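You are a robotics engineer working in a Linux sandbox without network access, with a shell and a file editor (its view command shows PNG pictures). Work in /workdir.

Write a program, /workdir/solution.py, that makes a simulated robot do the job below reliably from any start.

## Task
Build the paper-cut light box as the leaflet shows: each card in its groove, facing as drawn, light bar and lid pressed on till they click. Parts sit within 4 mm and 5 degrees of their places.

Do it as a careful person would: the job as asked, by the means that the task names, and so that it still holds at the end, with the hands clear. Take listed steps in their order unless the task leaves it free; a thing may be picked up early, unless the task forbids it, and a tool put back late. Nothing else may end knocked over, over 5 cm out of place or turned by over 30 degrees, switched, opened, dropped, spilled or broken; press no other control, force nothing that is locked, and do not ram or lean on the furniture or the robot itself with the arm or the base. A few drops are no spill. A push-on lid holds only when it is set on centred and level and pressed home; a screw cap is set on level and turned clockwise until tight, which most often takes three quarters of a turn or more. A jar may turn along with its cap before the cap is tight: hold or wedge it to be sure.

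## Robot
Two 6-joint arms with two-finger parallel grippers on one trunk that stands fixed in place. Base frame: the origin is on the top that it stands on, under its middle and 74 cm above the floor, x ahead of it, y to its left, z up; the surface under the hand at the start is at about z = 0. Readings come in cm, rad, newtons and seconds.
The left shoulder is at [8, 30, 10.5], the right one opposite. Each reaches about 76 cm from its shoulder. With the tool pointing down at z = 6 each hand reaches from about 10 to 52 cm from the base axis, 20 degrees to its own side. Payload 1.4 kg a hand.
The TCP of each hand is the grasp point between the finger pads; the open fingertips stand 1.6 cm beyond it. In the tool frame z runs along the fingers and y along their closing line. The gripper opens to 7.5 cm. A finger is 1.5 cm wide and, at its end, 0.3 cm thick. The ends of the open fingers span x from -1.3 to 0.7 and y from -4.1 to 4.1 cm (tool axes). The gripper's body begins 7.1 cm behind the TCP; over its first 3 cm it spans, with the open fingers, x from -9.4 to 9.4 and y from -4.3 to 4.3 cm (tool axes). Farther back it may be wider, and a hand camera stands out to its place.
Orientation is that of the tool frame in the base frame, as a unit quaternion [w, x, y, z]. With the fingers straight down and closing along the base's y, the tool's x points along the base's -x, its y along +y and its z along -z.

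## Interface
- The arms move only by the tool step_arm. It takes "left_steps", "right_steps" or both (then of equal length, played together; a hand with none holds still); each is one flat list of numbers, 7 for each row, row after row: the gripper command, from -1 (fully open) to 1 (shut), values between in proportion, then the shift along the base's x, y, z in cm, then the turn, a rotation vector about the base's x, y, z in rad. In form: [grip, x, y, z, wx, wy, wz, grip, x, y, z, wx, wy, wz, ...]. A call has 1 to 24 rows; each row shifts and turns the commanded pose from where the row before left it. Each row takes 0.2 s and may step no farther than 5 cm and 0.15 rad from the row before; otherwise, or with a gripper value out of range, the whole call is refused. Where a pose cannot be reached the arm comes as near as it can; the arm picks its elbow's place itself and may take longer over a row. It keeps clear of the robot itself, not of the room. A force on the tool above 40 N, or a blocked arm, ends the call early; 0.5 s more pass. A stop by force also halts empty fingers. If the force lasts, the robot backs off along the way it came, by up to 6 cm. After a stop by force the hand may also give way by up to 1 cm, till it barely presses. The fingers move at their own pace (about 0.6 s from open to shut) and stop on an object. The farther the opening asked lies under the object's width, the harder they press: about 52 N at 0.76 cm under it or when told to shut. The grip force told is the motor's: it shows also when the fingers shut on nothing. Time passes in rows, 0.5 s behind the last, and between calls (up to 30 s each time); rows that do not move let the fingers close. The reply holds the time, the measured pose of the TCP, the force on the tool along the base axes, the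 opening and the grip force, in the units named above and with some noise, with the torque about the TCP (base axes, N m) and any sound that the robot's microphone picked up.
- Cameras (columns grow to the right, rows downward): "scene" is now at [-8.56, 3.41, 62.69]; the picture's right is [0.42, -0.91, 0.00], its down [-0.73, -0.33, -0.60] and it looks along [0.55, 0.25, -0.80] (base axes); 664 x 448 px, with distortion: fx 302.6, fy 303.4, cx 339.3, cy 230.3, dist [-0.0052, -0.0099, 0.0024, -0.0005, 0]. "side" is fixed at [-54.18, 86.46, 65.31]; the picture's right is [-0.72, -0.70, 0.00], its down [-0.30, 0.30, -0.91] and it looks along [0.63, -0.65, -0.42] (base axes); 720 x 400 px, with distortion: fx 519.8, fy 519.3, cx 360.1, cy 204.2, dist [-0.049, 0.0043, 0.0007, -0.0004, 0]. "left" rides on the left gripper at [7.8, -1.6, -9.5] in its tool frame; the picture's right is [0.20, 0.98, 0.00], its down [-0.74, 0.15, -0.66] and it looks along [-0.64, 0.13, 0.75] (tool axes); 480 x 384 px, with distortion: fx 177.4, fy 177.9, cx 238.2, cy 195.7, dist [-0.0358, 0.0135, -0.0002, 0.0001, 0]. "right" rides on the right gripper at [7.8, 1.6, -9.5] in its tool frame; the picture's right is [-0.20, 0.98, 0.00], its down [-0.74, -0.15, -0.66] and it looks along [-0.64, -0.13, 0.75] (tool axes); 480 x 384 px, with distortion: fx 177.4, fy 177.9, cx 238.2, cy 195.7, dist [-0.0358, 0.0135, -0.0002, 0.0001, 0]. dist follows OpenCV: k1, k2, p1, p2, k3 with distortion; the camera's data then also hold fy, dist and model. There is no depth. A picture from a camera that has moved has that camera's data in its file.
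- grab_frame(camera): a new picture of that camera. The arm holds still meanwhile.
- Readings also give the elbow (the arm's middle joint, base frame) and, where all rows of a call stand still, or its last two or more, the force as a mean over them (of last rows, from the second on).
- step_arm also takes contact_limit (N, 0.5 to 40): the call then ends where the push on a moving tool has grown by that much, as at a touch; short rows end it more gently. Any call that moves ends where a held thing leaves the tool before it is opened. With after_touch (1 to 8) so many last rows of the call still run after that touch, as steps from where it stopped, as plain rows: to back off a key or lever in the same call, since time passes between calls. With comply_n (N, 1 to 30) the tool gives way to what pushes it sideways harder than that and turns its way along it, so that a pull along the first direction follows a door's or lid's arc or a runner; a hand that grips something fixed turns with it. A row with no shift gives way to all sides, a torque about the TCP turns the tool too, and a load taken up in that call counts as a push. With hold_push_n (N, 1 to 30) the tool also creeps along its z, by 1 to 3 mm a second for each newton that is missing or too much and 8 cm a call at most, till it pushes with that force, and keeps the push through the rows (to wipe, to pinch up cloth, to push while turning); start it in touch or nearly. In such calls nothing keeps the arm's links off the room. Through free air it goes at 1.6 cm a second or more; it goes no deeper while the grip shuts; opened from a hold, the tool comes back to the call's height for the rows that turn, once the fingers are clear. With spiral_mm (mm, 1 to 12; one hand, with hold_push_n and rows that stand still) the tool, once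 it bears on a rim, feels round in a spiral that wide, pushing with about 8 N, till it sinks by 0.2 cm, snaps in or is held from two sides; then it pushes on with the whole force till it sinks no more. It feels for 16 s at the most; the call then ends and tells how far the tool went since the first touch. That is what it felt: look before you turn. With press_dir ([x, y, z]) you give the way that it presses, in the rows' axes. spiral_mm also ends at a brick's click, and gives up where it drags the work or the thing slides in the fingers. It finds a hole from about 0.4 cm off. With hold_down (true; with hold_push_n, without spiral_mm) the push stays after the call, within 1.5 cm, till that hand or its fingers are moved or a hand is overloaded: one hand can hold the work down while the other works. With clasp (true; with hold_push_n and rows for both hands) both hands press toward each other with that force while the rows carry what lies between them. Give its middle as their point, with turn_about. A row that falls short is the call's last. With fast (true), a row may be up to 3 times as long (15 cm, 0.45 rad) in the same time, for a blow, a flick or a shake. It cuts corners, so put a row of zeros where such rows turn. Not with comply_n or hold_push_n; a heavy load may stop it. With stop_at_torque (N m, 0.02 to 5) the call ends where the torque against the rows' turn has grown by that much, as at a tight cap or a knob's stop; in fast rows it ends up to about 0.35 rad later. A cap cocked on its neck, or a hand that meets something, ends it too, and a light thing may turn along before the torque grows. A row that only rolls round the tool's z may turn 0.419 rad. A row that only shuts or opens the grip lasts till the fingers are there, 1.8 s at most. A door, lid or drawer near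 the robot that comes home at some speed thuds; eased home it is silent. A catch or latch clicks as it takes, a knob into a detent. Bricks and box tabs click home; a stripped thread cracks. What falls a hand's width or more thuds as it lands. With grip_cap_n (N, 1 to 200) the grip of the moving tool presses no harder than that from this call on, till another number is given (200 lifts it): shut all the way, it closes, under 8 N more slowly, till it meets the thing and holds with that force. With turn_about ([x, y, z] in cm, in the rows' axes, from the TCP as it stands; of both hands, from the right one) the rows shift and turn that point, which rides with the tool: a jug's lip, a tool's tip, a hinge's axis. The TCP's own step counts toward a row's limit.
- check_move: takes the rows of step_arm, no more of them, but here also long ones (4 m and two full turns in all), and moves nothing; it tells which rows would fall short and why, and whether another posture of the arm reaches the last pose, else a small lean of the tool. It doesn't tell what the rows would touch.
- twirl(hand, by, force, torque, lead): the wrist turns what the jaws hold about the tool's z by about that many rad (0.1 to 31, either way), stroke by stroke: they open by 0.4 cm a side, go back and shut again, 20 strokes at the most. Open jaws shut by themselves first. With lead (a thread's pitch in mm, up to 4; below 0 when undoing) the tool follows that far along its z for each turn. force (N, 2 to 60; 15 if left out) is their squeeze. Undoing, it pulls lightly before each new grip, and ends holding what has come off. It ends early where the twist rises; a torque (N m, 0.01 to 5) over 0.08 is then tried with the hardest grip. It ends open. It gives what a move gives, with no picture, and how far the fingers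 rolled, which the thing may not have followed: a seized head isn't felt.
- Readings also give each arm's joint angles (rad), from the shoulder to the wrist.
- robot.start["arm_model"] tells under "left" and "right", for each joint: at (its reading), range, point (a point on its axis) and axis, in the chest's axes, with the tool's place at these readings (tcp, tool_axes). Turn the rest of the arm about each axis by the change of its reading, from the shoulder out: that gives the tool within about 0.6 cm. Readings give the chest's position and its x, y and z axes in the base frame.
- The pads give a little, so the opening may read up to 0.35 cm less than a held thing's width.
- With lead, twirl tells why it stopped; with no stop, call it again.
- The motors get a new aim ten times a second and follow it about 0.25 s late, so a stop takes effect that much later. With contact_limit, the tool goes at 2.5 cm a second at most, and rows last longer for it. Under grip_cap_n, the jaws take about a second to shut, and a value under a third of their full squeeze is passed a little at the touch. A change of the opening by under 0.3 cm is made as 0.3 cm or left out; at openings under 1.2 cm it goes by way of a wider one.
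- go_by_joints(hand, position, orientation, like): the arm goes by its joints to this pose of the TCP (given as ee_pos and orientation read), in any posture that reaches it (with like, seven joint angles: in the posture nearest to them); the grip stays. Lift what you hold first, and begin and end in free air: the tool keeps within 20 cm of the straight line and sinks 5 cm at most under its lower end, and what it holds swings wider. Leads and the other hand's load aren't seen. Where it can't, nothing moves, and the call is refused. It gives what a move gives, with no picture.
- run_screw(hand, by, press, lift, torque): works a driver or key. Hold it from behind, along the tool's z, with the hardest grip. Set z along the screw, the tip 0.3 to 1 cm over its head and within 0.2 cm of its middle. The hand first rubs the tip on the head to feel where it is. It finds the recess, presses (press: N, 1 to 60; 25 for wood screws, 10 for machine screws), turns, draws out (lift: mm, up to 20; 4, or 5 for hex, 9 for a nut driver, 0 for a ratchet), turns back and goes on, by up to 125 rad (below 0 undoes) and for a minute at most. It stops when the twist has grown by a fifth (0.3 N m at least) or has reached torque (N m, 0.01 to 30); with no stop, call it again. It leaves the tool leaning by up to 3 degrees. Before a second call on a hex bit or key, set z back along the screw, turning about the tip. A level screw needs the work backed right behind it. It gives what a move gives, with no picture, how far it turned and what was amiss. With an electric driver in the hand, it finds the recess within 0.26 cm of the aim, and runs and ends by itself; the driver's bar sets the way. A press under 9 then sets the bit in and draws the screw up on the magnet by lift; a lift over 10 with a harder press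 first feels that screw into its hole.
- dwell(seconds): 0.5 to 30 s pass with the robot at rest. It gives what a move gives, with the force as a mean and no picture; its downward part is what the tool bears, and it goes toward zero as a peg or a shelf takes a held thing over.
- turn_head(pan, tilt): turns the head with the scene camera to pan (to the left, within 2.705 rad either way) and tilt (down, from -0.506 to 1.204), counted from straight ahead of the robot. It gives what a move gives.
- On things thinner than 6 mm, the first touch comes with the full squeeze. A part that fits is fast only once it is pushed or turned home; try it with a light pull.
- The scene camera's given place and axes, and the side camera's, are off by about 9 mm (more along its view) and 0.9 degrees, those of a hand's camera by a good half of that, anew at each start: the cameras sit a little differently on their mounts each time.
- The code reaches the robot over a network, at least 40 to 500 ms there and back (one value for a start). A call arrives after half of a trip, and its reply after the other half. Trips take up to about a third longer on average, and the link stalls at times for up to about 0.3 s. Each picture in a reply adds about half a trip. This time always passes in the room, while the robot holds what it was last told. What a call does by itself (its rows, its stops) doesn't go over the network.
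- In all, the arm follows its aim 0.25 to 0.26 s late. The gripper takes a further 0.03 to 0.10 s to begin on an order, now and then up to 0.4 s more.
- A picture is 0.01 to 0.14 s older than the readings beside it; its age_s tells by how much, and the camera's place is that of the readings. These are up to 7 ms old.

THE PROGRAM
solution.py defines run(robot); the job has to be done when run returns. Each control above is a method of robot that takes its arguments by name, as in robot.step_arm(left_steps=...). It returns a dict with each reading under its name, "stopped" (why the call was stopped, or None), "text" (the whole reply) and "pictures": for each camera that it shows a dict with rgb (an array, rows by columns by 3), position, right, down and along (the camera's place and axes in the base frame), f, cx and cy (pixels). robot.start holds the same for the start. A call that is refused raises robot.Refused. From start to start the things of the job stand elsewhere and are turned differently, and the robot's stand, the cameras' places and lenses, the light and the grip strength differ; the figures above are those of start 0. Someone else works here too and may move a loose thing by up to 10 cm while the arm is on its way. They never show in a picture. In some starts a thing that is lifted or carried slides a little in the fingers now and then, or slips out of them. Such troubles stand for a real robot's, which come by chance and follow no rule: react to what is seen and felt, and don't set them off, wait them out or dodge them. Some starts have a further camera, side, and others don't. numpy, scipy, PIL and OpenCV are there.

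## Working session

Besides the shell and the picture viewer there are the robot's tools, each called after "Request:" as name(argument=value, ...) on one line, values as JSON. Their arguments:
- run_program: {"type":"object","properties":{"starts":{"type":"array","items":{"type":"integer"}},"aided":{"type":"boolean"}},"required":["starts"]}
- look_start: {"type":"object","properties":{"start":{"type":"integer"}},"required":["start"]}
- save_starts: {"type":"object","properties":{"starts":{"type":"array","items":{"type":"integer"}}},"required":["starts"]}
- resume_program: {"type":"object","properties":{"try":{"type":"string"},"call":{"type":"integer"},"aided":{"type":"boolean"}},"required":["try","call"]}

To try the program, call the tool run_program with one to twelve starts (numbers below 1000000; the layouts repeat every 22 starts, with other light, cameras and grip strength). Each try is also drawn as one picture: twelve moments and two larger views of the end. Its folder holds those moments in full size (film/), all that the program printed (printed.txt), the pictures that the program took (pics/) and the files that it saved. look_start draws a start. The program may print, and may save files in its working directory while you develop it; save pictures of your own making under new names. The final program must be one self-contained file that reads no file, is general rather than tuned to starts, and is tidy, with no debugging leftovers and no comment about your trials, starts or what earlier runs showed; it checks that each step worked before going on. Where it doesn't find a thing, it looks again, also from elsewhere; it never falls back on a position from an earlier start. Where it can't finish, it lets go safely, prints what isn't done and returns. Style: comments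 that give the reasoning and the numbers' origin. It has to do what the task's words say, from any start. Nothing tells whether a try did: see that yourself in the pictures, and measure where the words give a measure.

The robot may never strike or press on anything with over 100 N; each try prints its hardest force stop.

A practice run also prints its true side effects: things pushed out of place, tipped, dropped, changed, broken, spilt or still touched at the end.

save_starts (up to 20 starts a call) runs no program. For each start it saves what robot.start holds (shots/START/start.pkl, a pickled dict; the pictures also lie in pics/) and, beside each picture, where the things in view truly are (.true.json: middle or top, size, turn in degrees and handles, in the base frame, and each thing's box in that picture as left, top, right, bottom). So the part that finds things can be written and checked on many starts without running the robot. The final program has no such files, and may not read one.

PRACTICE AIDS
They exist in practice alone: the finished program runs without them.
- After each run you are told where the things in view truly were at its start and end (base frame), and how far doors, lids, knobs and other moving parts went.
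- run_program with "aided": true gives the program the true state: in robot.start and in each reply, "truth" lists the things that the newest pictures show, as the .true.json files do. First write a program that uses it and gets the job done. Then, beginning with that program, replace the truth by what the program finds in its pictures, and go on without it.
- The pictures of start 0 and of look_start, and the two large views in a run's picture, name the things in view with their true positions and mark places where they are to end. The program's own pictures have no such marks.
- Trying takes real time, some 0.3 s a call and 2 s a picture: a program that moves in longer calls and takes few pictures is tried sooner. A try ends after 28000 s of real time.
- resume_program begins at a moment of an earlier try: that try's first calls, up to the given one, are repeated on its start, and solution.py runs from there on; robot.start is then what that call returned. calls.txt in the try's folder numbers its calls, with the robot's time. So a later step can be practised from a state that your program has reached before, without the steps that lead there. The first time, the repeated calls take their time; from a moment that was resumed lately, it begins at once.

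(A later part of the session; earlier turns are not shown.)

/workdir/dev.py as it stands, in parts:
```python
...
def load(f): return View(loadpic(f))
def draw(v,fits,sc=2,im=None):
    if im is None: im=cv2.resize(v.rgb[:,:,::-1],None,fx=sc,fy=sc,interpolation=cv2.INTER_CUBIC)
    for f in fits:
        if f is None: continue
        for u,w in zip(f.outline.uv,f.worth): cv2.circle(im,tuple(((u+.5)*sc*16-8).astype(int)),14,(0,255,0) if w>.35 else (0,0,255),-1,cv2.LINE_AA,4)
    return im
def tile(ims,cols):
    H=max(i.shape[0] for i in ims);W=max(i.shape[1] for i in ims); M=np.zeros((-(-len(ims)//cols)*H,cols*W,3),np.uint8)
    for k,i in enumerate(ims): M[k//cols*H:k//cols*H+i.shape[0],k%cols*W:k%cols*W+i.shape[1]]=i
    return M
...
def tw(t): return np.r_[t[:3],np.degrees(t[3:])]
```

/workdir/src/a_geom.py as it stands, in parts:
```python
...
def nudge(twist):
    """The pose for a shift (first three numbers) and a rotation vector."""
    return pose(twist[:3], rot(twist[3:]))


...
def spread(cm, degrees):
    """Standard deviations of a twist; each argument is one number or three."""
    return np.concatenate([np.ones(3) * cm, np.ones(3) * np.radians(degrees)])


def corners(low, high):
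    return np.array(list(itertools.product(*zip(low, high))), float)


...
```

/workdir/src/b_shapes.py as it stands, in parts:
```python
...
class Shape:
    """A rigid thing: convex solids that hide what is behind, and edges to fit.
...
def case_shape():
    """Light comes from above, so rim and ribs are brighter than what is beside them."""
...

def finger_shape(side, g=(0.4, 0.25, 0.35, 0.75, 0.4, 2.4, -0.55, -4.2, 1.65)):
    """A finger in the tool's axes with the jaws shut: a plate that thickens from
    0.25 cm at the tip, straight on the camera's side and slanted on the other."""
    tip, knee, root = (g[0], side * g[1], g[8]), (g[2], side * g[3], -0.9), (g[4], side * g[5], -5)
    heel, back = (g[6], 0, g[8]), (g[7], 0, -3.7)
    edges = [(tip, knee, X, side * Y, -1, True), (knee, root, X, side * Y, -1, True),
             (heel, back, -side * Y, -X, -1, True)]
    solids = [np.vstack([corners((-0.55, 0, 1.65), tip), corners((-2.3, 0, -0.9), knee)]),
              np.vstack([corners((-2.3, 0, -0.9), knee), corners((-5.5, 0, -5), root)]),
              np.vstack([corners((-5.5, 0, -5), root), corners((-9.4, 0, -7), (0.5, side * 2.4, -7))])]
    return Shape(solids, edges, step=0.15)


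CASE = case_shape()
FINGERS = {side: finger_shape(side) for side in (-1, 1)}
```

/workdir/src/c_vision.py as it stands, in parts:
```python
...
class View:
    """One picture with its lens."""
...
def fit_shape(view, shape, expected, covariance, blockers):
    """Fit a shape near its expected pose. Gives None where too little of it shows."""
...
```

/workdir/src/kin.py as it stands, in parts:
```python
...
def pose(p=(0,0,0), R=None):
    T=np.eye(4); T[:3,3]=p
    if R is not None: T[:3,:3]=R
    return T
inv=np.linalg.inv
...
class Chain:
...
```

```bash
cd /workdir && cat src/c_vision.py dev.py src/kin.py src/exp.py
```

```text
# ------------------------------------------------------------------- pictures

class View:
    """One picture with its lens."""

    def __init__(self, picture):
        self.rgb = np.asarray(picture['rgb'])
        self.image = cv2.GaussianBlur(self.rgb.astype(np.float32), (0, 0), 0.5)
        self.size = np.array(self.rgb.shape[1::-1])
        self.focal = np.array([picture['f'], picture.get('fy', picture['f'])])
        self.centre = np.array([picture['cx'], picture['cy']])
        self.dist = np.array(picture.get('dist', np.zeros(5)), float)
        self.told = pose(picture['position'], squared_up([picture[k] for k in ('right', 'down', 'along')]))

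    def pixels(self, points):
        """Where points, given in the camera's axes, show (OpenCV's lens model)."""
        depth = np.maximum(points[..., 2], 0.3)
        x, y = np.clip(points[..., 0] / depth, -1.6, 1.6), np.clip(points[..., 1] / depth, -1.6, 1.6)
        k1, k2, p1, p2, k3 = self.dist
        r2 = x * x + y * y
        radial = 1 + r2 * (k1 + r2 * (k2 + r2 * k3))
        return np.stack([x * radial + 2 * p1 * x * y + p2 * (r2 + 2 * x * x),
                         y * radial + 2 * p2 * x * y + p1 * (r2 + 2 * y * y)], -1) * self.focal + self.centre

    def shows(self, points):
        uv = self.pixels(points)
        return (points[..., 2] > 1) & (uv > 2).all(-1) & (uv < self.size - 3).all(-1)

    def colours(self, uv):
        uv = uv.astype(np.float32)
        return cv2.remap(self.image, uv[..., 0], uv[..., 1], cv2.INTER_LINEAR, borderMode=cv2.BORDER_REPLICATE)


class Outline:
    """A shape's visible edge points at pose M (camera's axes), and for each the
    places across the edge where the picture has a fitting step in colour."""

    def __init__(self, view, shape, M, blockers):
        eye = inv(M)[:3, 3]
        sight = unit(eye - shape.point)
        first, second = (sight * shape.first).sum(1) > 0, (sight * shape.second).sum(1) > 0
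        keep = np.flatnonzero(((first != second) | (first & shape.crease)) & view.shows(xf(M, shape.point)))
        keep = keep[~hidden(shape.point[keep], eye, shape.planes, -0.02)]
        for B, planes, grown in blockers:
            keep = keep[~hidden(xf(inv(B) @ M, shape.point[keep]), inv(B)[:3, 3], planes, grown)]
        self.view, self.shape, self.keep, self.M = view, shape, keep, M
        points = shape.point[keep]
        self.uv = view.pixels(xf(M, points))

        def slope(direction):
            return (view.pixels(xf(M, points + 1e-3 * direction)) - self.uv) * 1e3

        # The normal in the picture points onto face 1, or onto the thing.
        stretch = slope(shape.along[keep])
        self.tangent = unit(stretch)
        self.normal = self.tangent[:, ::-1] * [1, -1]
        inward = slope(-np.where(first[keep, None], shape.second[keep], shape.first[keep]))
        self.normal *= np.where((inward * self.normal).sum(1) < 0, -1, 1)[:, None]
        self.shade = np.where(first[keep], shape.shade[keep], np.minimum(shape.shade[keep], 0))
        by_shift = np.stack([(slope(axis) * self.normal).sum(1) for axis in np.eye(3)], 1)
        self.J = np.hstack([by_shift, np.cross(points, by_shift)])
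        # Besides their own scatter (0.35 px), the points of an edge share an error
        # from blur (0.2 px) and from the model (0.15 mm), which no number of them averages out.
        fellows = np.bincount(shape.edge[keep], minlength=1)[shape.edge[keep]]
        self.weight = 1 / (0.35 ** 2 + fellows * (0.2 ** 2 + (0.015 * norm(by_shift)) ** 2))
        self.share = np.minimum(norm(stretch), 8)
        self.share /= self.share.sum() + 1e-9

    def scan(self, reach):
        across = np.arange(-reach - 2, reach + 2.1, 0.5)
        line = self.uv[:, None] + across[:, None] * self.normal[:, None]
        colour = sum(self.view.colours(line + k * self.tangent[:, None]) for k in (-1, 0, 1)) / 3
        step = colour[:, 4:-2] - colour[:, 2:-4]
        size = norm(step) * (step.sum(-1) * self.shade[:, None] >= 0)
        before, peak, after = size[:, :-2], size[:, 1:-1], size[:, 2:]
        strength = np.where((peak >= before) & (peak > after), peak ** 1.5 / (peak ** 1.5 + 14 ** 1.5), 0)
        if self.shape.tint is not None:
            # Stepping onto the thing, the colour has to come nearer to its own.
            off = norm(chroma(colour) - self.shape.tint)
            strength *= np.clip(0.6 + (off[:, 1:-7] - off[:, 7:-1]) / 0.25, 0.1, 1)
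        place = across[4:-4] + 0.25 * (before - after) / np.minimum(before - 2 * peak + after, -1e-6)
        best = np.argsort(-strength, axis=1)[:, :max(3, int(reach) // 2)]
        self.reach, self.profile = reach, strength.astype(np.float32)
        self.place, self.strength = np.take_along_axis(place, best, 1), np.take_along_axis(strength, best, 1)
        self.place[self.strength == 0] = 0

    def rough_support(self, twists, width):
        """A quick score for very many twists: how near the points come to any step."""
        wide = cv2.dilate(self.profile, np.ones((1, 2 * round(width) + 1)))
        wide = cv2.blur(wide, (2 * round(2 * width) + 1, 1))
        wide[:, [0, -1]] = 0
        column = np.clip(np.rint((twists @ self.J.T + self.reach) * 2).astype(int), 0, wide.shape[1] - 1)
        return wide[np.arange(len(wide)), column] @ self.share

    def nearest(self, twists, width):
        """For each twist and point: the best step within about `width` px, and its worth."""
        miss = self.place - (twists @ self.J.T)[..., None]
        worth = self.strength * np.exp(-0.5 * (miss / width) ** 2)
        return self.place[np.arange(len(self.place)), worth.argmax(-1)], worth.max(-1)

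    def pull(self, twists, widths, prior, offset):
        """Reweighted least squares from each twist, with ever less tolerance."""
        for width in widths:
            place, worth = self.nearest(twists, width)
            weighted = (worth * self.weight / max(1, width ** 2))[..., None] * self.J
            push = np.einsum('knc,kn->kc', weighted, place) - prior @ offset
            twists = np.linalg.solve(weighted.transpose(0, 2, 1) @ self.J + prior, push[..., None])[..., 0]
        return twists


class Fit:
    """A pose M of a shape in a camera's axes, and what the picture says about it."""

    def __init__(self, outline):
        place, worth = (a[0] for a in outline.nearest(np.zeros((1, 6)), 0.8))
        weighted = outline.J.T * worth * outline.weight
        self.M, self.outline, self.worth, self.miss = outline.M, outline, worth, place
        self.information, self.push = weighted @ outline.J, weighted @ place
        self.support = float(worth @ outline.share)


def fit_shape(view, shape, expected, covariance, blockers):
    """Fit a shape near its expected pose. Gives None where too little of it shows."""
    prior = np.linalg.inv(covariance + np.diag(spread(0.003, 0.01) ** 2))
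    dice = np.random.default_rng(0)

    def outline_at(M, reach):
        outline = Outline(view, shape, M, blockers)
        if len(outline.keep) < 12:
            return None
        if reach is None:
            outline.doubt = np.sqrt(np.percentile(((outline.J @ covariance) * outline.J).sum(1), 85))
            reach = int(np.clip(3 * outline.doubt + 2, 3, 45))
        outline.scan(reach)
        return outline

    def merit(support, twist):
        # A tenth more of the edges found outweighs about 3.5 standard deviations.
        return 60 * support - 0.5 * np.einsum('...a,ab,...b->...', twist, prior, twist)

    wide = outline_at(expected, None)
    if wide is None:
        return None
    twists = dice.multivariate_normal(np.zeros(6), 1.5 * covariance, 6000 if wide.doubt > 3 else 600,
                                      check_valid='ignore')
    twists[0] = 0
    width = float(np.clip(wide.doubt / 3, 1, 4))
    twists = twists[np.argsort(-wide.rough_support(twists, width))[:30]]
    twists = wide.pull(twists, np.geomspace(1.5 * width, 1, 7), prior, np.zeros(6))
    twists = twists[np.argsort(-merit(wide.nearest(twists, 1)[1] @ wide.share, twists))]
    fits, tried = [], []
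    for twist in twists:
        if len(tried) == 4 or any(np.abs(wide.J @ (twist - other)).max() < 1.5 for other in tried):
            continue
        tried.append(twist)
        outline = outline_at(expected @ nudge(twist), 6)
        for widths in ((min(width, 2.5), 1.2, 1), (1, 0.8, 0.8)):
            if outline is not None:
                better = outline.pull(np.zeros((1, 6)), widths, prior, gap(expected, outline.M))[0]
                outline = outline_at(outline.M @ nudge(better), 3)
        if outline is not None:
            fits.append(Fit(outline))
    return max(fits, key=lambda fit: merit(fit.support, gap(expected, fit.M)), default=None)


class Belief:
    """A Kalman filter over named poses and vectors; a pose varies by a twist in its own axes."""

    def __init__(self):
        self.value, self.rows, self.covariance = {}, {}, np.zeros((0, 0))

    def __getitem__(self, name):
        return self.value[name]

    def set(self, name, value, deviations):
        """Start afresh on one entry, unrelated to the others."""
        if name not in self.rows:
            self.rows[name] = len(self.covariance) + np.arange(len(deviations))
            self.covariance = np.pad(self.covariance, (0, len(deviations)))
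        self.value[name] = value
        self.covariance[self.rows[name], :] = self.covariance[:, self.rows[name]] = 0
        self.loosen(name, deviations)

    def loosen(self, name, deviations):
        self.covariance[self.rows[name], self.rows[name]] += np.square(deviations)

    def fade(self, name, kept, deviations):
        """Let a vector drift back toward zero with these long-run deviations."""
        scale = np.ones(len(self.covariance))
        scale[self.rows[name]] = kept
        self.value[name] = self.value[name] * kept
        self.covariance *= np.outer(scale, scale)
        self.loosen(name, deviations * np.sqrt(1 - kept ** 2))

    def rewrite(self, name, place):
        """Replace a pose by a function of the state, as when a part changes hands."""
        change = np.eye(len(self.covariance))
        change[self.rows[name]] = self.slope(place, self.value)
        self.value[name] = place(self.value)
        self.covariance = change @ self.covariance @ change.T

    @staticmethod
    def shifted(value, step):
        return value @ nudge(step) if value.ndim == 2 else value + step

    def slope(self, place, state):
        base, slope = place(state), np.zeros((6, len(self.covariance)))
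        for name, rows in self.rows.items():
            def probe(step):
                return place({**state, name: self.shifted(state[name], 1e-4 * step)})
            if not np.array_equal(probe(np.ones(len(rows))), base):
                slope[:, rows] = np.transpose([gap(base, probe(step)) * 1e4 for step in np.eye(len(rows))])
        return slope

    def doubt(self, place):
        """The covariance of the pose that `place` makes of the state."""
        slope = self.slope(place, self.value)
        return slope @ self.covariance @ slope.T

    def absorb(self, place, fit):
        """Take in a fit of the pose `place`, linearising anew three times."""
        step, state = np.zeros(len(self.covariance)), self.value
        for _ in range(3):
            slope = self.slope(place, state)
            cross = self.covariance @ slope.T
            gain = cross @ np.linalg.inv(np.eye(6) + fit.information @ slope @ cross)
            step = gain @ (fit.push - fit.information @ (gap(fit.M, place(state)) - slope @ step))
            state = {name: self.shifted(self.value[name], step[rows]) for name, rows in self.rows.items()}
        self.covariance -= gain @ fit.information @ cross.T
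        self.value, self.covariance = state, (self.covariance + self.covariance.T) / 2


import sys,pickle,json,glob,time,os
for f in sorted(glob.glob('/workdir/src/[a-y]_*.py')): exec(compile(open(f).read(),f,'exec'))
np.set_printoptions(precision=2,suppress=True,linewidth=200)
def loadpic(f):
    f=f.replace('.png','')
    d=json.load(open(f+'.json')); d['rgb']=cv2.imread(f+'.png')[:,:,::-1].copy(); return d
def load(f): return View(loadpic(f))
def draw(v,fits,sc=2,im=None):
    if im is None: im=cv2.resize(v.rgb[:,:,::-1],None,fx=sc,fy=sc,interpolation=cv2.INTER_CUBIC)
    for f in fits:
        if f is None: continue
        for u,w in zip(f.outline.uv,f.worth): cv2.circle(im,tuple(((u+.5)*sc*16-8).astype(int)),14,(0,255,0) if w>.35 else (0,0,255),-1,cv2.LINE_AA,4)
    return im
def tile(ims,cols):
    H=max(i.shape[0] for i in ims);W=max(i.shape[1] for i in ims); M=np.zeros((-(-len(ims)//cols)*H,cols*W,3),np.uint8)
    for k,i in enumerate(ims): M[k//cols*H:k//cols*H+i.shape[0],k%cols*W:k%cols*W+i.shape[1]]=i
    return M
def ortho(v,M,o,a,b,ra,rb,ppc=60,gain=1.0):
    s=np.arange(ra[0],ra[1],1/ppc); t=np.arange(rb[1],rb[0],-1/ppc)
    P=np.array(o,float)+s[None,:,None]*a+t[:,None,None]*b
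    uv=v.pixels(xf(M,P)).astype(np.float32)
    im=cv2.remap(v.rgb[:,:,::-1],uv[...,0],uv[...,1],cv2.INTER_CUBIC)
    im=(255*(im/255.)**(1/gain)).astype(np.uint8)
    for i in range(int(np.ceil(ra[0])),int(ra[1])+1):
        x=int(round((i-ra[0])*ppc)); cv2.putText(im,str(i),(x-6,12),0,.4,(0,255,255))
        for j in range(int(np.ceil(rb[0])),int(rb[1])+1):
            y=int(round((rb[1]-j)*ppc)); cv2.drawMarker(im,(x,y),(0,0,255),0,6)
            if i==int(np.ceil(ra[0])): cv2.putText(im,str(j),(2,y-2),0,.4,(0,255,255))
    return im
def tw(t): return np.r_[t[:3],np.degrees(t[3:])]
import numpy as np
import cv2
from scipy.spatial.transform import Rotation

def rot(v):
    return cv2.Rodrigues(np.asarray(v, float))[0]
def rotvec(R):
    return Rotation.from_matrix(R).as_rotvec()
def rx(d): return rot([np.radians(d),0,0])
def ry(d): return rot([0,np.radians(d),0])
def rz(d): return rot([0,0,np.radians(d)])
def pose(p=(0,0,0), R=None):
    T=np.eye(4); T[:3,3]=p
    if R is not None: T[:3,:3]=R
    return T
inv=np.linalg.inv
DOWN=np.diag([-1.,1,-1])
JOINTS=[0,1,3,4,5,6]
def R_of(q): return Rotation.from_quat([q[1],q[2],q[3],q[0]]).as_matrix()
class Chain:
    def __init__(s, start, hand):
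        m=start['arm_model'][hand]
        C=pose(start['chest position'],np.array(start['chest axes']).T)
        s.at=np.array(m['at'])[JOINTS]
        s.lo,s.hi=np.array(m['range'])[JOINTS].T
        s.pt=np.array(m['point'])[JOINTS]@C[:3,:3].T+C[:3,3]
        a=np.array(m['axis'])[JOINTS]@C[:3,:3].T
        s.ax=a/np.linalg.norm(a,axis=1)[:,None]
        s.T0=C@pose(m['tcp'],Rotation.from_matrix(np.array(m['tool_axes']).T).as_matrix())
    def fk(s,q,jac=False):
        R=np.eye(3);p=np.zeros(3);A=[];P=[]
        for a,pt,d in zip(s.ax,s.pt,q-s.at):
            A.append(R@a);P.append(R@pt+p)
            r=rot(a*d); p=p+R@(pt-r@pt); R=R@r
        T=pose(p,R)@s.T0
        if not jac: return T
        A=np.array(A);P=np.array(P)
        return T,np.vstack([np.cross(A,T[:3,3]-P).T,A.T]),P
    def ik(s,T,q=None):
        q=(s.at if q is None else q).copy()
        W=np.array([1,1,1,20,20,20.])
        for _ in range(60):
            F,J,_p=s.fk(q,True)
            e=np.r_[T[:3,3]-F[:3,3],rotvec(T[:3,:3]@F[:3,:3].T)]*W
            if np.abs(e).max()<1e-3: return q,min((q-s.lo).min(),(s.hi-q).min())
            J=J*W[:,None]
            d=np.linalg.solve(J.T@J+0.05*np.eye(6),J.T@e)
            q=q+d*min(1,0.4/np.abs(d).max())
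        return q,-9.
import pickle
class A:
    def __init__(s,robot,h,log):
        s.r=robot;s.h=h;s.ch=Chain(robot.start,h);s.log=log
        s.q=np.array(robot.start[h+'_joint angles'])[JOINTS]; s.qc=s.ch.at.copy(); s.g=-1
    def toq(s,q,still=2,**kw):
        T0=s.ch.fk(s.qc)
        for n in range(1,200):
            Ts=[s.ch.fk(s.qc+(q-s.qc)*i/n) for i in range(n+1)]
            rows=[[s.g,*(b[:3,3]-a[:3,3]),*rotvec(b[:3,:3]@a[:3,:3].T)] for a,b in zip(Ts,Ts[1:])]
            if all(np.linalg.norm(r[1:4])<2.5 and np.linalg.norm(r[4:])<0.12 for r in rows): break
        rows+=[[s.g,0,0,0,0,0,0]]*still
        for i in range(0,len(rows),24):
            r=s.r.step_arm(**{s.h+'_steps':[float(x) for row in rows[i:i+24] for x in row]},**kw)
            ex=[l for l in r['text'].split('\n') if not l.startswith(('clock','left_','right_','chest','head')) and 'joints allow' not in l]
            if ex: print('   !!',ex)
        s.qc=q.copy(); q0=s.q; s.q=np.array(r[s.h+'_joint angles'])[JOINTS]
        s.log.append(dict(h=s.h,qc=q.copy(),q=s.q,r={k:v for k,v in r.items() if k not in('truth',)}))
        print(s.h,'dq',np.round((s.q-q0)*1000).astype(int),'lag',np.round((q-s.q)*1000).astype(int),r[s.h+'_wrist_force'],r[s.h+'_opening'])
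        return r
    def go(s,p,R,**kw):
        q,m=s.ch.ik(pose(p,R),s.qc)
        assert m>0.035,(p,m,q)
        return s.toq(q,**kw)
    def pic(s,c=None):
        r=s.r.grab_frame(camera=c or s.h); s.log.append(dict(pic=r['pictures'],truth=r.get('truth')))
```

```bash
cd /workdir && cat t6.py && cat mont.py && ls runs runs/005_start10 runs/005_start10/pics runs/006_start10/pics && cat src/e1.py && cat shots/0/pics/000_scene.true.json | head -60
```

```text
exec(open('dev.py').read())
MOUNT={'left':pose([7.8,-1.65,-9.55],squared_up([[.2,.98,0],[-.74,.15,-.66],[-.64,.13,.75]])),'right':pose([7.8,1.65,-9.55],squared_up([[-.2,.98,0],[-.74,-.15,-.66],[-.64,-.13,.75]]))}
groups=[]
for s in range(0,40):
    for h in('left','right'):
        g=[(load(f'shots/{s}/pics/000_{h}'),7.5)]
        if s==10:
            P='runs/005_start10/pics/'
            g+=[(load(P+n+'_'+h),o) for n,o in zip(('003','006','008') if h=='left' else ('049','052','055'),(7.5,3.79,1.9))]
        groups.append([h,g,None])
def jaws(g,o):
    E=[];S=[]
    a,b=finger_shape(-1,g),finger_shape(1,g)
    import copy; c=copy.copy(a)
    for k in 'along first second shade crease'.split(): setattr(c,k,np.concatenate([getattr(a,k),getattr(b,k)]))
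    c.point=np.vstack([a.point-o/2*Y,b.point+o/2*Y]); c.edge=np.r_[a.edge,b.edge+3]
    c.planes=hull_planes([corners((90,90,90),(91,91,91))])
    return c
g=np.array((0.4, 0.25, 0.35, 0.75, 0.4, 2.4, -0.55, -4.2, 1.65)); g0=g.copy()
sd=spread(.35,.5)
for it in range(4):
    Hs=np.diag(1/np.array([.1,.1,.1,.3,.1,.3,.3,.5,.02])**2); bs=Hs@(g0-g); res=[];ims=[];sup=[];er=[]
    for G in groups:
        h,views,_=G; b=Belief(); b.set('m',MOUNT[h],sd); place=lambda s:inv(s['m']); fits=[]
        for v,o in views:
            f=fit_shape(v,jaws(g,o),place(b.value),b.doubt(place),[]); b.absorb(place,f); fits.append(f)
        sup.append(fits[0].support); res.append(tw(gap(MOUNT[h],b['m']))); ims.append(draw(views[0][0],fits[:1],2)[280:620,130:830])
        if fits[0].support<.5: continue
        H=np.zeros((15,15));B=np.zeros(15); H[:6,:6]=np.diag(1/sd**2); B[:6]=-gap(MOUNT[h],b['m'])/sd**2
        A=b.slope(place,b.value)
        for (v,o),f in zip(views,fits):
            O=f.outline; sh=O.shape; Jg=[]
            for e in np.eye(9):
                p2=jaws(g+1e-5*e,o).point[O.keep]; Jg.append(((v.pixels(xf(f.M,p2))-O.uv)*O.normal).sum(1)*1e5)
            J=np.c_[O.J@A,np.array(Jg).T]; w=f.worth*O.weight; r=f.miss-O.J@gap(f.M,place(b.value))
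            H+=J.T@(J*w[:,None]);B+=J.T@(w*r)
            er.append([np.sum((r*f.worth)[sh.edge[O.keep]==i])/(f.worth[sh.edge[O.keep]==i].sum()+.01) for i in range(6)])
        K=H[6:,:6]@np.linalg.inv(H[:6,:6]); Hs+=H[6:,6:]-K@H[:6,6:]; bs+=B[6:]-K@B[:6]
    g=g+np.linalg.solve(Hs,bs); res=np.array(res)
    print(g,'mean',res.mean(0),'sd',res.std(0),'sup',np.percentile(sup,[0,5,50]),np.mean(er,0),np.std(er,0))
o=np.argsort(sup); cv2.imwrite('v/a.png',tile([ims[i] for i in list(o[:4])+list(o[40:42])],2))
import sys,cv2,numpy as np,os
# usage: mont.py out cols scale [rot] files...
out,cols,sc=sys.argv[1],int(sys.argv[2]),float(sys.argv[3]); fs=sys.argv[4:]
rot=False
if fs[0]=='rot': rot=True; fs=fs[1:]
ims=[]
for f in fs:
    i=cv2.imread(f)
    if rot: i=i[::-1,::-1].copy()
    i=cv2.resize(i,None,fx=sc,fy=sc,interpolation=cv2.INTER_CUBIC if sc>1 else cv2.INTER_AREA)
    cv2.putText(i,os.path.basename(f)[:-4],(4,14),0,0.5,(0,255,255),1); ims.append(i)
H=max(i.shape[0] for i in ims);W=max(i.shape[1] for i in ims)
rows=(len(ims)+cols-1)//cols
M=np.zeros((rows*H,cols*W,3),np.uint8)
for k,i in enumerate(ims): M[k//cols*H:k//cols*H+i.shape[0],k%cols*W:k%cols*W+i.shape[1]]=i
cv2.imwrite(out,M)
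runs:
002_start1
004_start0
005_start10
006_start10
007_start1
007_start10
008_start1

runs/005_start10:
calls.txt
film
film.png
log.pkl
pics
printed.txt
solution.py

runs/005_start10/pics:
000_left.json
000_left.png
000_right.json
000_right.png
000_scene.json
000_scene.png
000_side.json
000_side.png
003_left.json
003_left.png
006_left.json
006_left.png
008_left.json
008_left.png
011_left.json
011_left.png
013_left.json
013_left.png
016_left.json
016_left.png
018_left.json
018_left.png
021_left.json
021_left.png
023_left.json
023_left.png
026_left.json
026_left.png
028_left.json
028_left.png
031_left.json
031_left.png
033_left.json
033_left.png
036_left.json
036_left.png
038_left.json
038_left.png
041_left.json
041_left.png
043_left.json
043_left.png
046_left.json
046_left.png
049_right.json
049_right.png
052_right.json
052_right.png
055_right.json
055_right.png
057_right.json
057_right.png
061_right.json
061_right.png
064_right.json
064_right.png
065_scene.json
065_scene.png
066_side.json
066_side.png
068_right.json
068_right.png
071_right.json
071_right.png
072_scene.json
072_scene.png
073_side.json
073_side.png
075_right.json
075_right.png
078_right.json
078_right.png
080_right.json
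080_right.png
083_right.json
083_right.png
085_right.json
085_right.png
088_right.json
088_right.png
090_right.json
090_right.png
093_right.json
093_right.png
095_right.json
095_right.png

runs/006_start10/pics:
000_left.json
000_left.png
000_right.json
000_right.png
000_scene.json
000_scene.png
000_side.json
000_side.png
003_left.json
003_left.png
006_left.json
006_left.png
008_left.json
008_left.png
011_left.json
011_left.png
013_left.json
013_left.png
016_left.json
016_left.png
018_left.json
018_left.png
021_left.json
021_left.png
028_right.json
028_right.png
030_right.json
030_right.png
033_right.json
033_right.png
034_scene.json
034_scene.png
def run(robot):
    log=[]
    try: go(robot,log)
    finally: pickle.dump(log,open('log.pkl','wb'))
def go(robot,log):
    L=A(robot,'left',log);R=A(robot,'right',log)
    L.go([41,29,17],ry(-12)@DOWN)
    for g in (-1,0,0.5,1):
        L.g=g; L.toq(L.qc,still=4); L.pic()
    L.g=-1
    for p,yaw,t in [((40,14.5,15),0,3),((35,14.5,15),0,0),((35,9,15),-20,3),((33,5,15),-45,5),((28,5,15),-90,5),((23,3,15),-90,5),((25,9,15),-90,3),((30,12,14.5),-90,0),((20,12,14.5),-135,0),((25,13,23),-90,30),((35,20,16),0,5),((30,20,15),60,0),((29,17,14.5),80,0),((35,25,17),0,10),((35,42,17),20,10)]:
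        try: L.go(p,rz(yaw)@ry(-t)@DOWN); L.pic()
        except AssertionError as e: print('skip',e)
    R.go([41,-29,17],ry(-12)@DOWN)
    for g in (-1,0,0.5,1):
        R.g=g; R.toq(R.qc,still=4); R.pic()
    R.g=-1
    robot.turn_head(pan=0.2,tilt=1.0)
    for p,yaw,t in [((30,-7,15),20,3),((25,13,23),90,40),((25,13,18),90,30),((25,13,14.5),90,25),((20,13,20),70,30),((24,10,20),45,35),((14,10,20),45,35),((14,8,8),45,45),((14,8,20),45,35),((30,-10,20),60,25),((43,-5,16),60,20),((41,-5,8),90,30),((41,-8,16),60,20)]:
        try: R.go(p,rz(yaw)@ry(-t)@DOWN); R.pic()
        except AssertionError as e: print('skip',e)
        if p[2] in (23,14.5): R.pic('scene');R.pic('side')
{"time_s": 0.0, "things": [{"name": "scalloped mount", "centre": [27.3, 33.5, 5.9], "size": [14.0, 0.2, 10.0], "yaw": -90.0, "tilt": 2, "foot_top_z": [0.9, 10.9], "box": [264, 201, 312, 242]}, {"name": "grass layer", "centre": [32.4, 33.5, 5.9], "size": [14.0, 0.2, 10.0], "yaw": -90.0, "tilt": 2, "foot_top_z": [0.9, 10.9], "box": [269, 183, 321, 228]}, {"name": "owl layer", "centre": [18.3, -7.5, 5.9], "size": [14.0, 0.2, 10.0], "yaw": -90.0, "tilt": 3, "foot_top_z": [0.9, 10.9], "box": [407, 300, 495, 347]}, {"name": "tree layer", "centre": [22.8, 33.5, 5.9], "size": [14.0, 0.2, 10.0], "yaw": -90.0, "tilt": 2, "foot_top_z": [0.9, 10.9], "box": [264, 217, 303, 257]}, {"name": "fir layer", "centre": [28.2, -7.5, 5.9], "size": [14.0, 0.2, 10.0], "yaw": -90.0, "tilt": 2, "foot_top_z": [0.9, 10.9], "box": [419, 257, 501, 305]}, {"name": "hill layer", "centre": [23.4, -7.5, 5.9], "size": [14.0, 0.2, 10.0], "yaw": -90.0, "tilt": 2, "foot_top_z": [0.9, 10.9], "box": [413, 276, 498, 325]}, {"name": "sky layer", "centre": [37.0, 33.5, 5.9], "size": [14.0, 0.2, 10.0], "yaw": -90.0, "tilt": 2, "foot_top_z": [0.9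, 10.9], "box": [277, 172, 330, 215]}, {"name": "battery light bar", "centre": [17.7, 32.1, 1.7], "size": [13.9, 1.6, 1.6], "yaw": -86.0, "tilt": 0, "foot_top_z": [0.9, 2.5], "box": [266, 257, 300, 277]}, {"name": "light box lid", "centre": [38.7, -7.4, 2.4], "size": [15.8, 14.2, 3.0], "yaw": -89.0, "tilt": 0, "foot_top_z": [0.9, 3.9], "box": [419, 222, 497, 292]}, {"name": "washi tape roll", "centre": [42.9, -41.0, 1.7], "size": [3.4, 3.4, 1.6], "yaw": -90.0, "tilt": 0, "foot_top_z": [0.9, 2.5], "box": [602, 285, 624, 302]}, {"name": "pink page frame", "centre": [27.5, -29.5, 1.9], "size": [12.7, 17.8, 0.3], "yaw": -90.0, "tilt": 0, "foot_top_z": [1.7, 2.0], "box": [521, 286, 595, 395]}, {"name": "light box case", "centre": [25.0, 13.0, 6.2], "size": [15.0, 13.4, 10.6], "yaw": -90.0, "tilt": 0, "foot_top_z": [0.9, 11.5], "box": [315, 210, 407, 308]}, {"name": "sequin pot", "centre": [42.9, -49.0, 2.0], "size": [3.3, 3.3, 2.1], "yaw": -90.0, "tilt": 0, "foot_top_z": [0.9, 3.0], "box": [641, 298, 665, 315]}, {"name": "teal cover front", "centre": [26.9, -46.9, 3.3], "handles": [[26.9, -41.1, 4.5]], "moves": "turns", "axis": [1.0, 0.0, 0.0], "pivot": [26.9, -53.4, 2.0], "now": 12.0, "shut_open": [90.0, 0.0], "box": [619, 314, 692, 441]}, {"name": "light box leaflet", "centre": [59.5, 14.9, 13.3], "size": [42.0, 19.3, 26.5], "yaw": -90.0, "tilt": 0, "foot_top_z": [0.0, 26.5], "box": [319, 67, 513, 223]}, {"name": "teal cover spine", "centre": [26.9, -54.8, 1.9], "moves": "turns", "axis": [1.0, 0.0, 0.0], "pivot": [26.9, -56.3, 2.0], "now": -0.0, "shut_open": [90.0, 0.0]}]}
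```

View /workdir/start0/pics/000_scene.png

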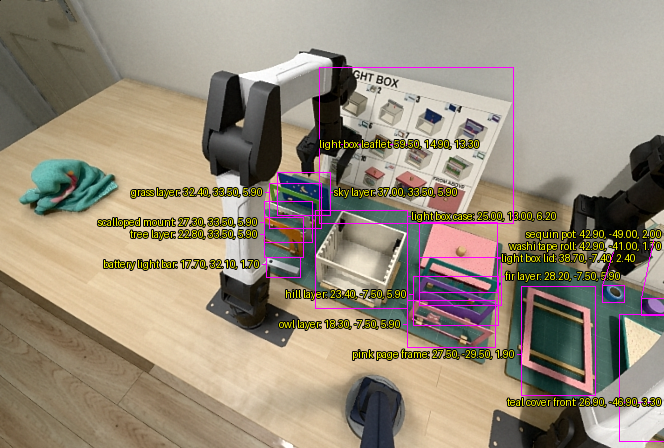

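```bash
cd /workdir && P=runs/005_start10/pics && python mont.py v/a.png 4 1 rot $P/013_left.png $P/021_left.png $P/031_left.png $P/033_left.png $P/036_left.png $P/038_left.png $P/043_left.png $P/046_left.png $P/061_right.png $P/064_right.png $P/071_right.png $P/080_right.png $P/088_right.png $P/090_right.png $P/093_right.png $P/095_right.png
```

```text
(no output)
```

View /workdir/v/a.png

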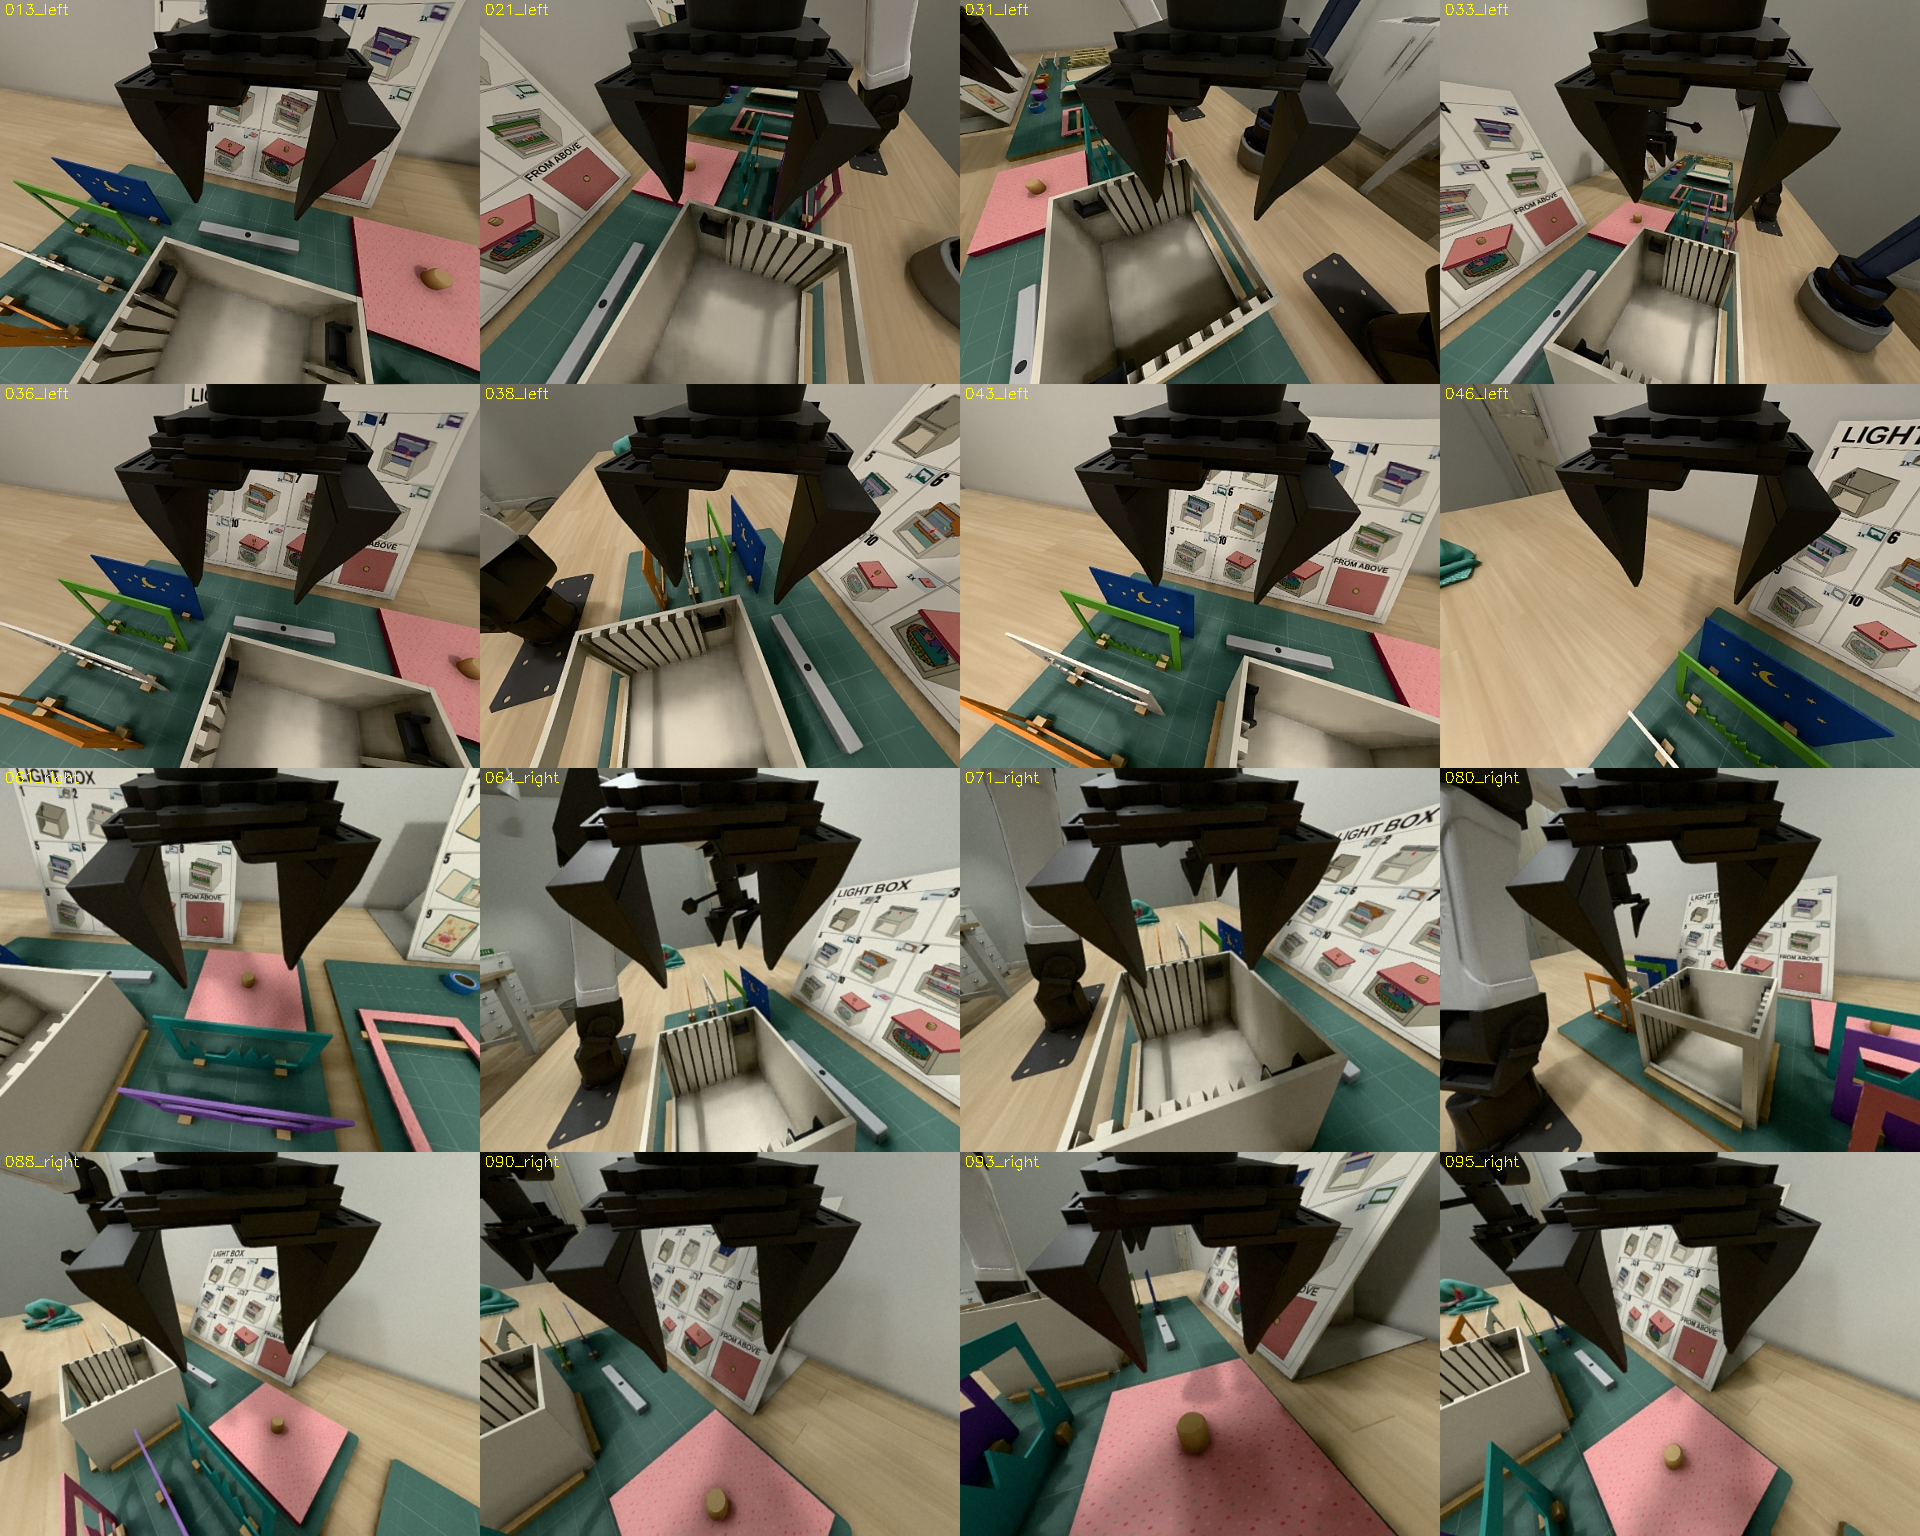

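```bash
cd /workdir && python - <<'E'
import re
s=open('src/b_shapes.py').read()
a=s.index('def finger_shape'); b=s.index('CASE = case_shape()')
s=s[:a]+'''def finger_shape(side):
    """A finger in the tool's axes with the jaws shut: a plate that thickens from
    its tip, straight on the camera's side and slanted on the other."""
    tip, knee, root = (0.63, side * 0.23, 1.65), (0.62, side * 0.67, -0.9), (0.67, side * 2.29, -5)
    heel, back = (-0.69, 0, 1.65), (-3.55, 0, -2.3)
    edges = [(tip, knee, X, side * Y, -1, True), (knee, root, X, side * Y, -1, True),
             (heel, back, -side * Y, -X, -1, True)]
    solids = [np.vstack([corners(heel, tip), corners((-2.55, 0, -0.9), knee)]),
              np.vstack([corners((-2.55, 0, -0.9), knee), corners((-5.5, 0, -5), root)]),
              np.vstack([corners((-5.5, 0, -5), root), corners((-9.4, 0, -7), (0.7, side * 2.4, -7))])]
    return Shape(solids, edges, step=0.15)


'''+s[b:]
open('src/b_shapes.py','w').write(s)
E
cat > t7.py <<'E'
exec(open('dev.py').read())
c=pickle.load(open('cams005.pkl','rb')); print(type(c), list(c)[:50] if isinstance(c,dict) else c[:1])
L=pickle.load(open('runs/005_start10/log.pkl','rb')); print(len(L)); print(L[0].keys(), L[0]['r'].keys()); 
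st=pickle.load(open('shots/10/start.pkl','rb')); print(st.keys()); print(st['arm_model'])
print({k:v for k,v in st['pictures']['left'].items() if k!='rgb'})
E
python t7.py
```

```text
<class 'dict'> ['018_left', '021_left', '023_left', '026_left', '028_left', '031_left', '033_left', '038_left', '041_left', '064_right', '068_right', '071_right', '075_right', '078_right', '080_right', '085_right']
76
dict_keys(['h', 'qc', 'q', 'r']) dict_keys(['stopped', 'text', 'clock', 'left_ee_pos', 'left_orientation', 'left_wrist_force', 'left_mean force', 'left_torque', 'left_opening', 'left_gripper_force', 'left_joint angles', 'left_elbow', 'right_ee_pos', 'right_orientation', 'right_wrist_force', 'right_mean force', 'right_torque', 'right_opening', 'right_gripper_force', 'right_joint angles', 'right_elbow', "left joints allow a turn about the tool's z of", 'chest position', 'chest axes', 'head pan, tilt', 'pictures'])
dict_keys(['stopped', 'text', 'clock', 'left_ee_pos', 'left_orientation', 'left_wrist_force', 'left_torque', 'left_opening', 'left_gripper_force', 'left_joint angles', 'left_elbow', 'right_ee_pos', 'right_orientation', 'right_wrist_force', 'right_torque', 'right_opening', 'right_gripper_force', 'right_joint angles', 'right_elbow', 'chest position', 'chest axes', 'head pan, tilt', 'pictures', 'arm_model'])
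{'left': {'at': [0.01239, 0.43476, 0.0, 1.33535, 1.37043, 1.55073, 0.01955], 'range': [[-2.58309, 3.01942], [-1.53589, 2.05949], [0.0, 0.0], [0.03491, 3.05433], [-1.53589, 1.53589], [0.03491, 3.10669], [-2.05949, 2.05949]], 'point': [[6.0, 30.0, -4.09], [8.0, 29.97, 0.0], [8.0, 29.97, 0.0], [19.12, 29.83, 23.95], [44.32, 29.52, 24.98], [48.28, 29.47, 17.58], [44.33, 29.45, 14.05]], 'axis': [[0.0, 0.0, -1.0], [0.0125, 0.9999, 0.0], [0.0, 0.0, 0.0], [0.0125, 0.9999, 0.0], [0.0125, 0.9999, 0.0], [0.9999, -0.0125, 0.0011], [-0.0009, 0.0201, 0.9998]], 'slides': [False, False, False, False, False, False, False], 'tcp': [39.94, 29.16, 0.95], 'tool_axes': [[-1.0, -0.0071, -0.0007], [-0.0071, 0.9998, -0.0201], [0.0009, -0.0201, -0.9998]]}, 'right': {'at': [0.01082, 0.44663, 0.0, 1.28945, 1.41249, 1.55177, 0.00087], 'range': [[-2.58309, 3.01942], [-1.53589, 2.05949], [0.0, 0.0], [0.03491, 3.05433], [-1.53589, 1.53589], [0.03491, 3.10669], [-2.05949, 2.05949]], 'point': [[6.0, -30.0, -4.09], [8.0, -29.98, 0.0], [8.0, -29.98, 0.0], [19.4, -29.85, 23.81], [44.55, -29.58, 25.7], [48.45, -29.54, 18.27], [44.48, -29.52, 14.77]], 'axis': [[0.0, 0.0, 1.0], [-0.0108, 0.9999, 0.0], [0.0, 0.0, 0.0], [-0.0108, 0.9999, 0.0], [-0.0108, 0.9999, 0.0], [-0.9999, -0.0108, 0.007], [-0.0072, 0.0189, -0.9998]], 'slides': [False, False, False, False, False, False, False], 'tcp': [39.98, -29.31, 1.7], 'tool_axes': [[-0.9999, -0.01, 0.007], [-0.0099, 0.9998, 0.019], [-0.0072, 0.0189, -0.9998]]}}
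{'position': array([32.11, 27.6 , 21.09]), 'right': array([-0.21,  0.98, -0.02]), 'down': array([0.74, 0.17, 0.65]), 'along': array([ 0.64,  0.12, -0.76]), 'f': 177.4, 'cx': 238.2, 'cy': 195.7, 'fy': 177.9, 'dist': array([-0.04,  0.01, -0.  ,  0.  ,  0.  ]), 'model': 'radial', 'age_s': 0.1}
```

```bash
cd /workdir && cat > t7.py <<'E'
exec(open('src/kin.py').read())
exec(open('dev.py').read())
for h in('left','right'):
    Ms=[]
    for s in range(40):
        st=pickle.load(open(f'shots/{s}/start.pkl','rb')); ch=Chain(st,h); Ms.append(inv(ch.T0)@View(st['pictures'][h]).told)
    d=np.array([tw(gap(Ms[0],M)) for M in Ms]); print(d.std(0)); M=Ms[0]@nudge(np.mean([gap(Ms[0],M) for M in Ms],0)); print(repr(M.round(4).tolist()))
c=pickle.load(open('cams005.pkl','rb'))
st=pickle.load(open('shots/10/start.pkl','rb'))
W=pose([25,13,.9]); ims=[];out={}
for k,T in c.items():
    v=load('runs/005_start10/pics/'+k); h=k[4:]; ch=Chain(st,h); MO=inv(ch.T0)@View(st['pictures'][h]).told
    bl=[(inv(MO)@pose(s*3.75*Y),FINGERS[s].planes,.5) for s in(-1,1)]
    t=time.time(); f=fit_shape(v,CASE,inv(T)@W,np.diag(spread(.2,1)**2),bl)
    print(k,round(f.support,2),len(f.worth),tw(gap(inv(T)@W,f.M)),'sd',tw(np.sqrt(np.diag(np.linalg.inv(f.information)))),round(time.time()-t,2)); ims.append(draw(v,[f],2)[::-1,::-1][250:].copy()); out[k]=f
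cv2.imwrite('v/a.png',tile(ims[::2],2))
E
python t7.py
```

```text
[0.05 0.04 0.03 0.05 0.05 0.05]
[[0.2028, -0.7384, -0.6432, 7.7884], [0.9792, 0.1529, 0.1332, -1.6163], [-0.0, -0.6568, 0.7541, -9.6005], [0.0, 0.0, 0.0, 1.0]]
[0.03 0.03 0.02 0.05 0.05 0.05]
[[-0.203, -0.7383, -0.6432, 7.7809], [0.9792, -0.1532, -0.1333, 1.6181], [-0.0001, -0.6568, 0.7541, -9.5115], [0.0, 0.0, 0.0, 1.0]]
018_left 0.9 380 [ 0.03  0.02 -0.02  0.21 -0.1   0.12] sd [0.03 0.04 0.02 0.31 0.21 0.11] 0.08
021_left 0.87 505 [-0.    0.01  0.    0.09  0.02 -0.01] sd [0.03 0.05 0.03 0.38 0.22 0.12] 0.08
023_left 0.9 494 [ 0.03 -0.01 -0.02  0.07 -0.17 -0.07] sd [0.03 0.04 0.03 0.31 0.2  0.15] 0.06
026_left 0.85 654 [ 0.13 -0.01 -0.05 -0.02 -0.86 -0.06] sd [0.02 0.03 0.02 0.2  0.18 0.08] 0.1
028_left 0.84 493 [-0.03 -0.02 -0.01 -0.09  0.16 -0.03] sd [0.03 0.03 0.02 0.19 0.24 0.08] 0.07
031_left 0.77 553 [-0.01 -0.01 -0.   -0.03  0.06 -0.01] sd [0.03 0.03 0.02 0.22 0.2  0.09] 0.08
033_left 0.89 622 [ 0.02 -0.01 -0.01 -0.06 -0.11  0.01] sd [0.03 0.04 0.03 0.18 0.22 0.11] 0.08
038_left 0.91 501 [ 0.02 -0.01  0.02 -0.06 -0.14 -0.1 ] sd [0.03 0.05 0.04 0.34 0.26 0.14] 0.06
041_left 0.89 556 [ 0.08 -0.04  0.05  0.06 -0.42 -0.18] sd [0.03 0.03 0.02 0.23 0.19 0.12] 0.06
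064_right 0.86 605 [-0.   -0.01 -0.01 -0.03  0.04  0.05] sd [0.03 0.04 0.02 0.17 0.21 0.11] 0.04
068_right 0.81 646 [ 0.01 -0.01 -0.01 -0.05 -0.03 -0.11] sd [0.03 0.03 0.02 0.14 0.22 0.1 ] 0.1
071_right 0.8 585 [ 0.02 -0.   -0.01 -0.04 -0.06 -0.14] sd [0.02 0.03 0.02 0.12 0.22 0.09] 0.07
075_right 0.81 671 [ 0.01 -0.01 -0.01 -0.08 -0.04 -0.15] sd [0.03 0.03 0.02 0.16 0.15 0.08] 0.09
078_right 0.82 673 [ 0.01 -0.01 -0.   -0.08 -0.04 -0.07] sd [0.03 0.04 0.03 0.17 0.12 0.12] 0.08
080_right 0.75 637 [ 0.02  0.01 -0.03 -0.02  0.02 -0.08] sd [0.04 0.03 0.03 0.17 0.13 0.14] 0.04
085_right 0.76 681 [ 0.02  0.01 -0.04 -0.05  0.04 -0.08] sd [0.04 0.04 0.03 0.18 0.14 0.13] 0.04
```

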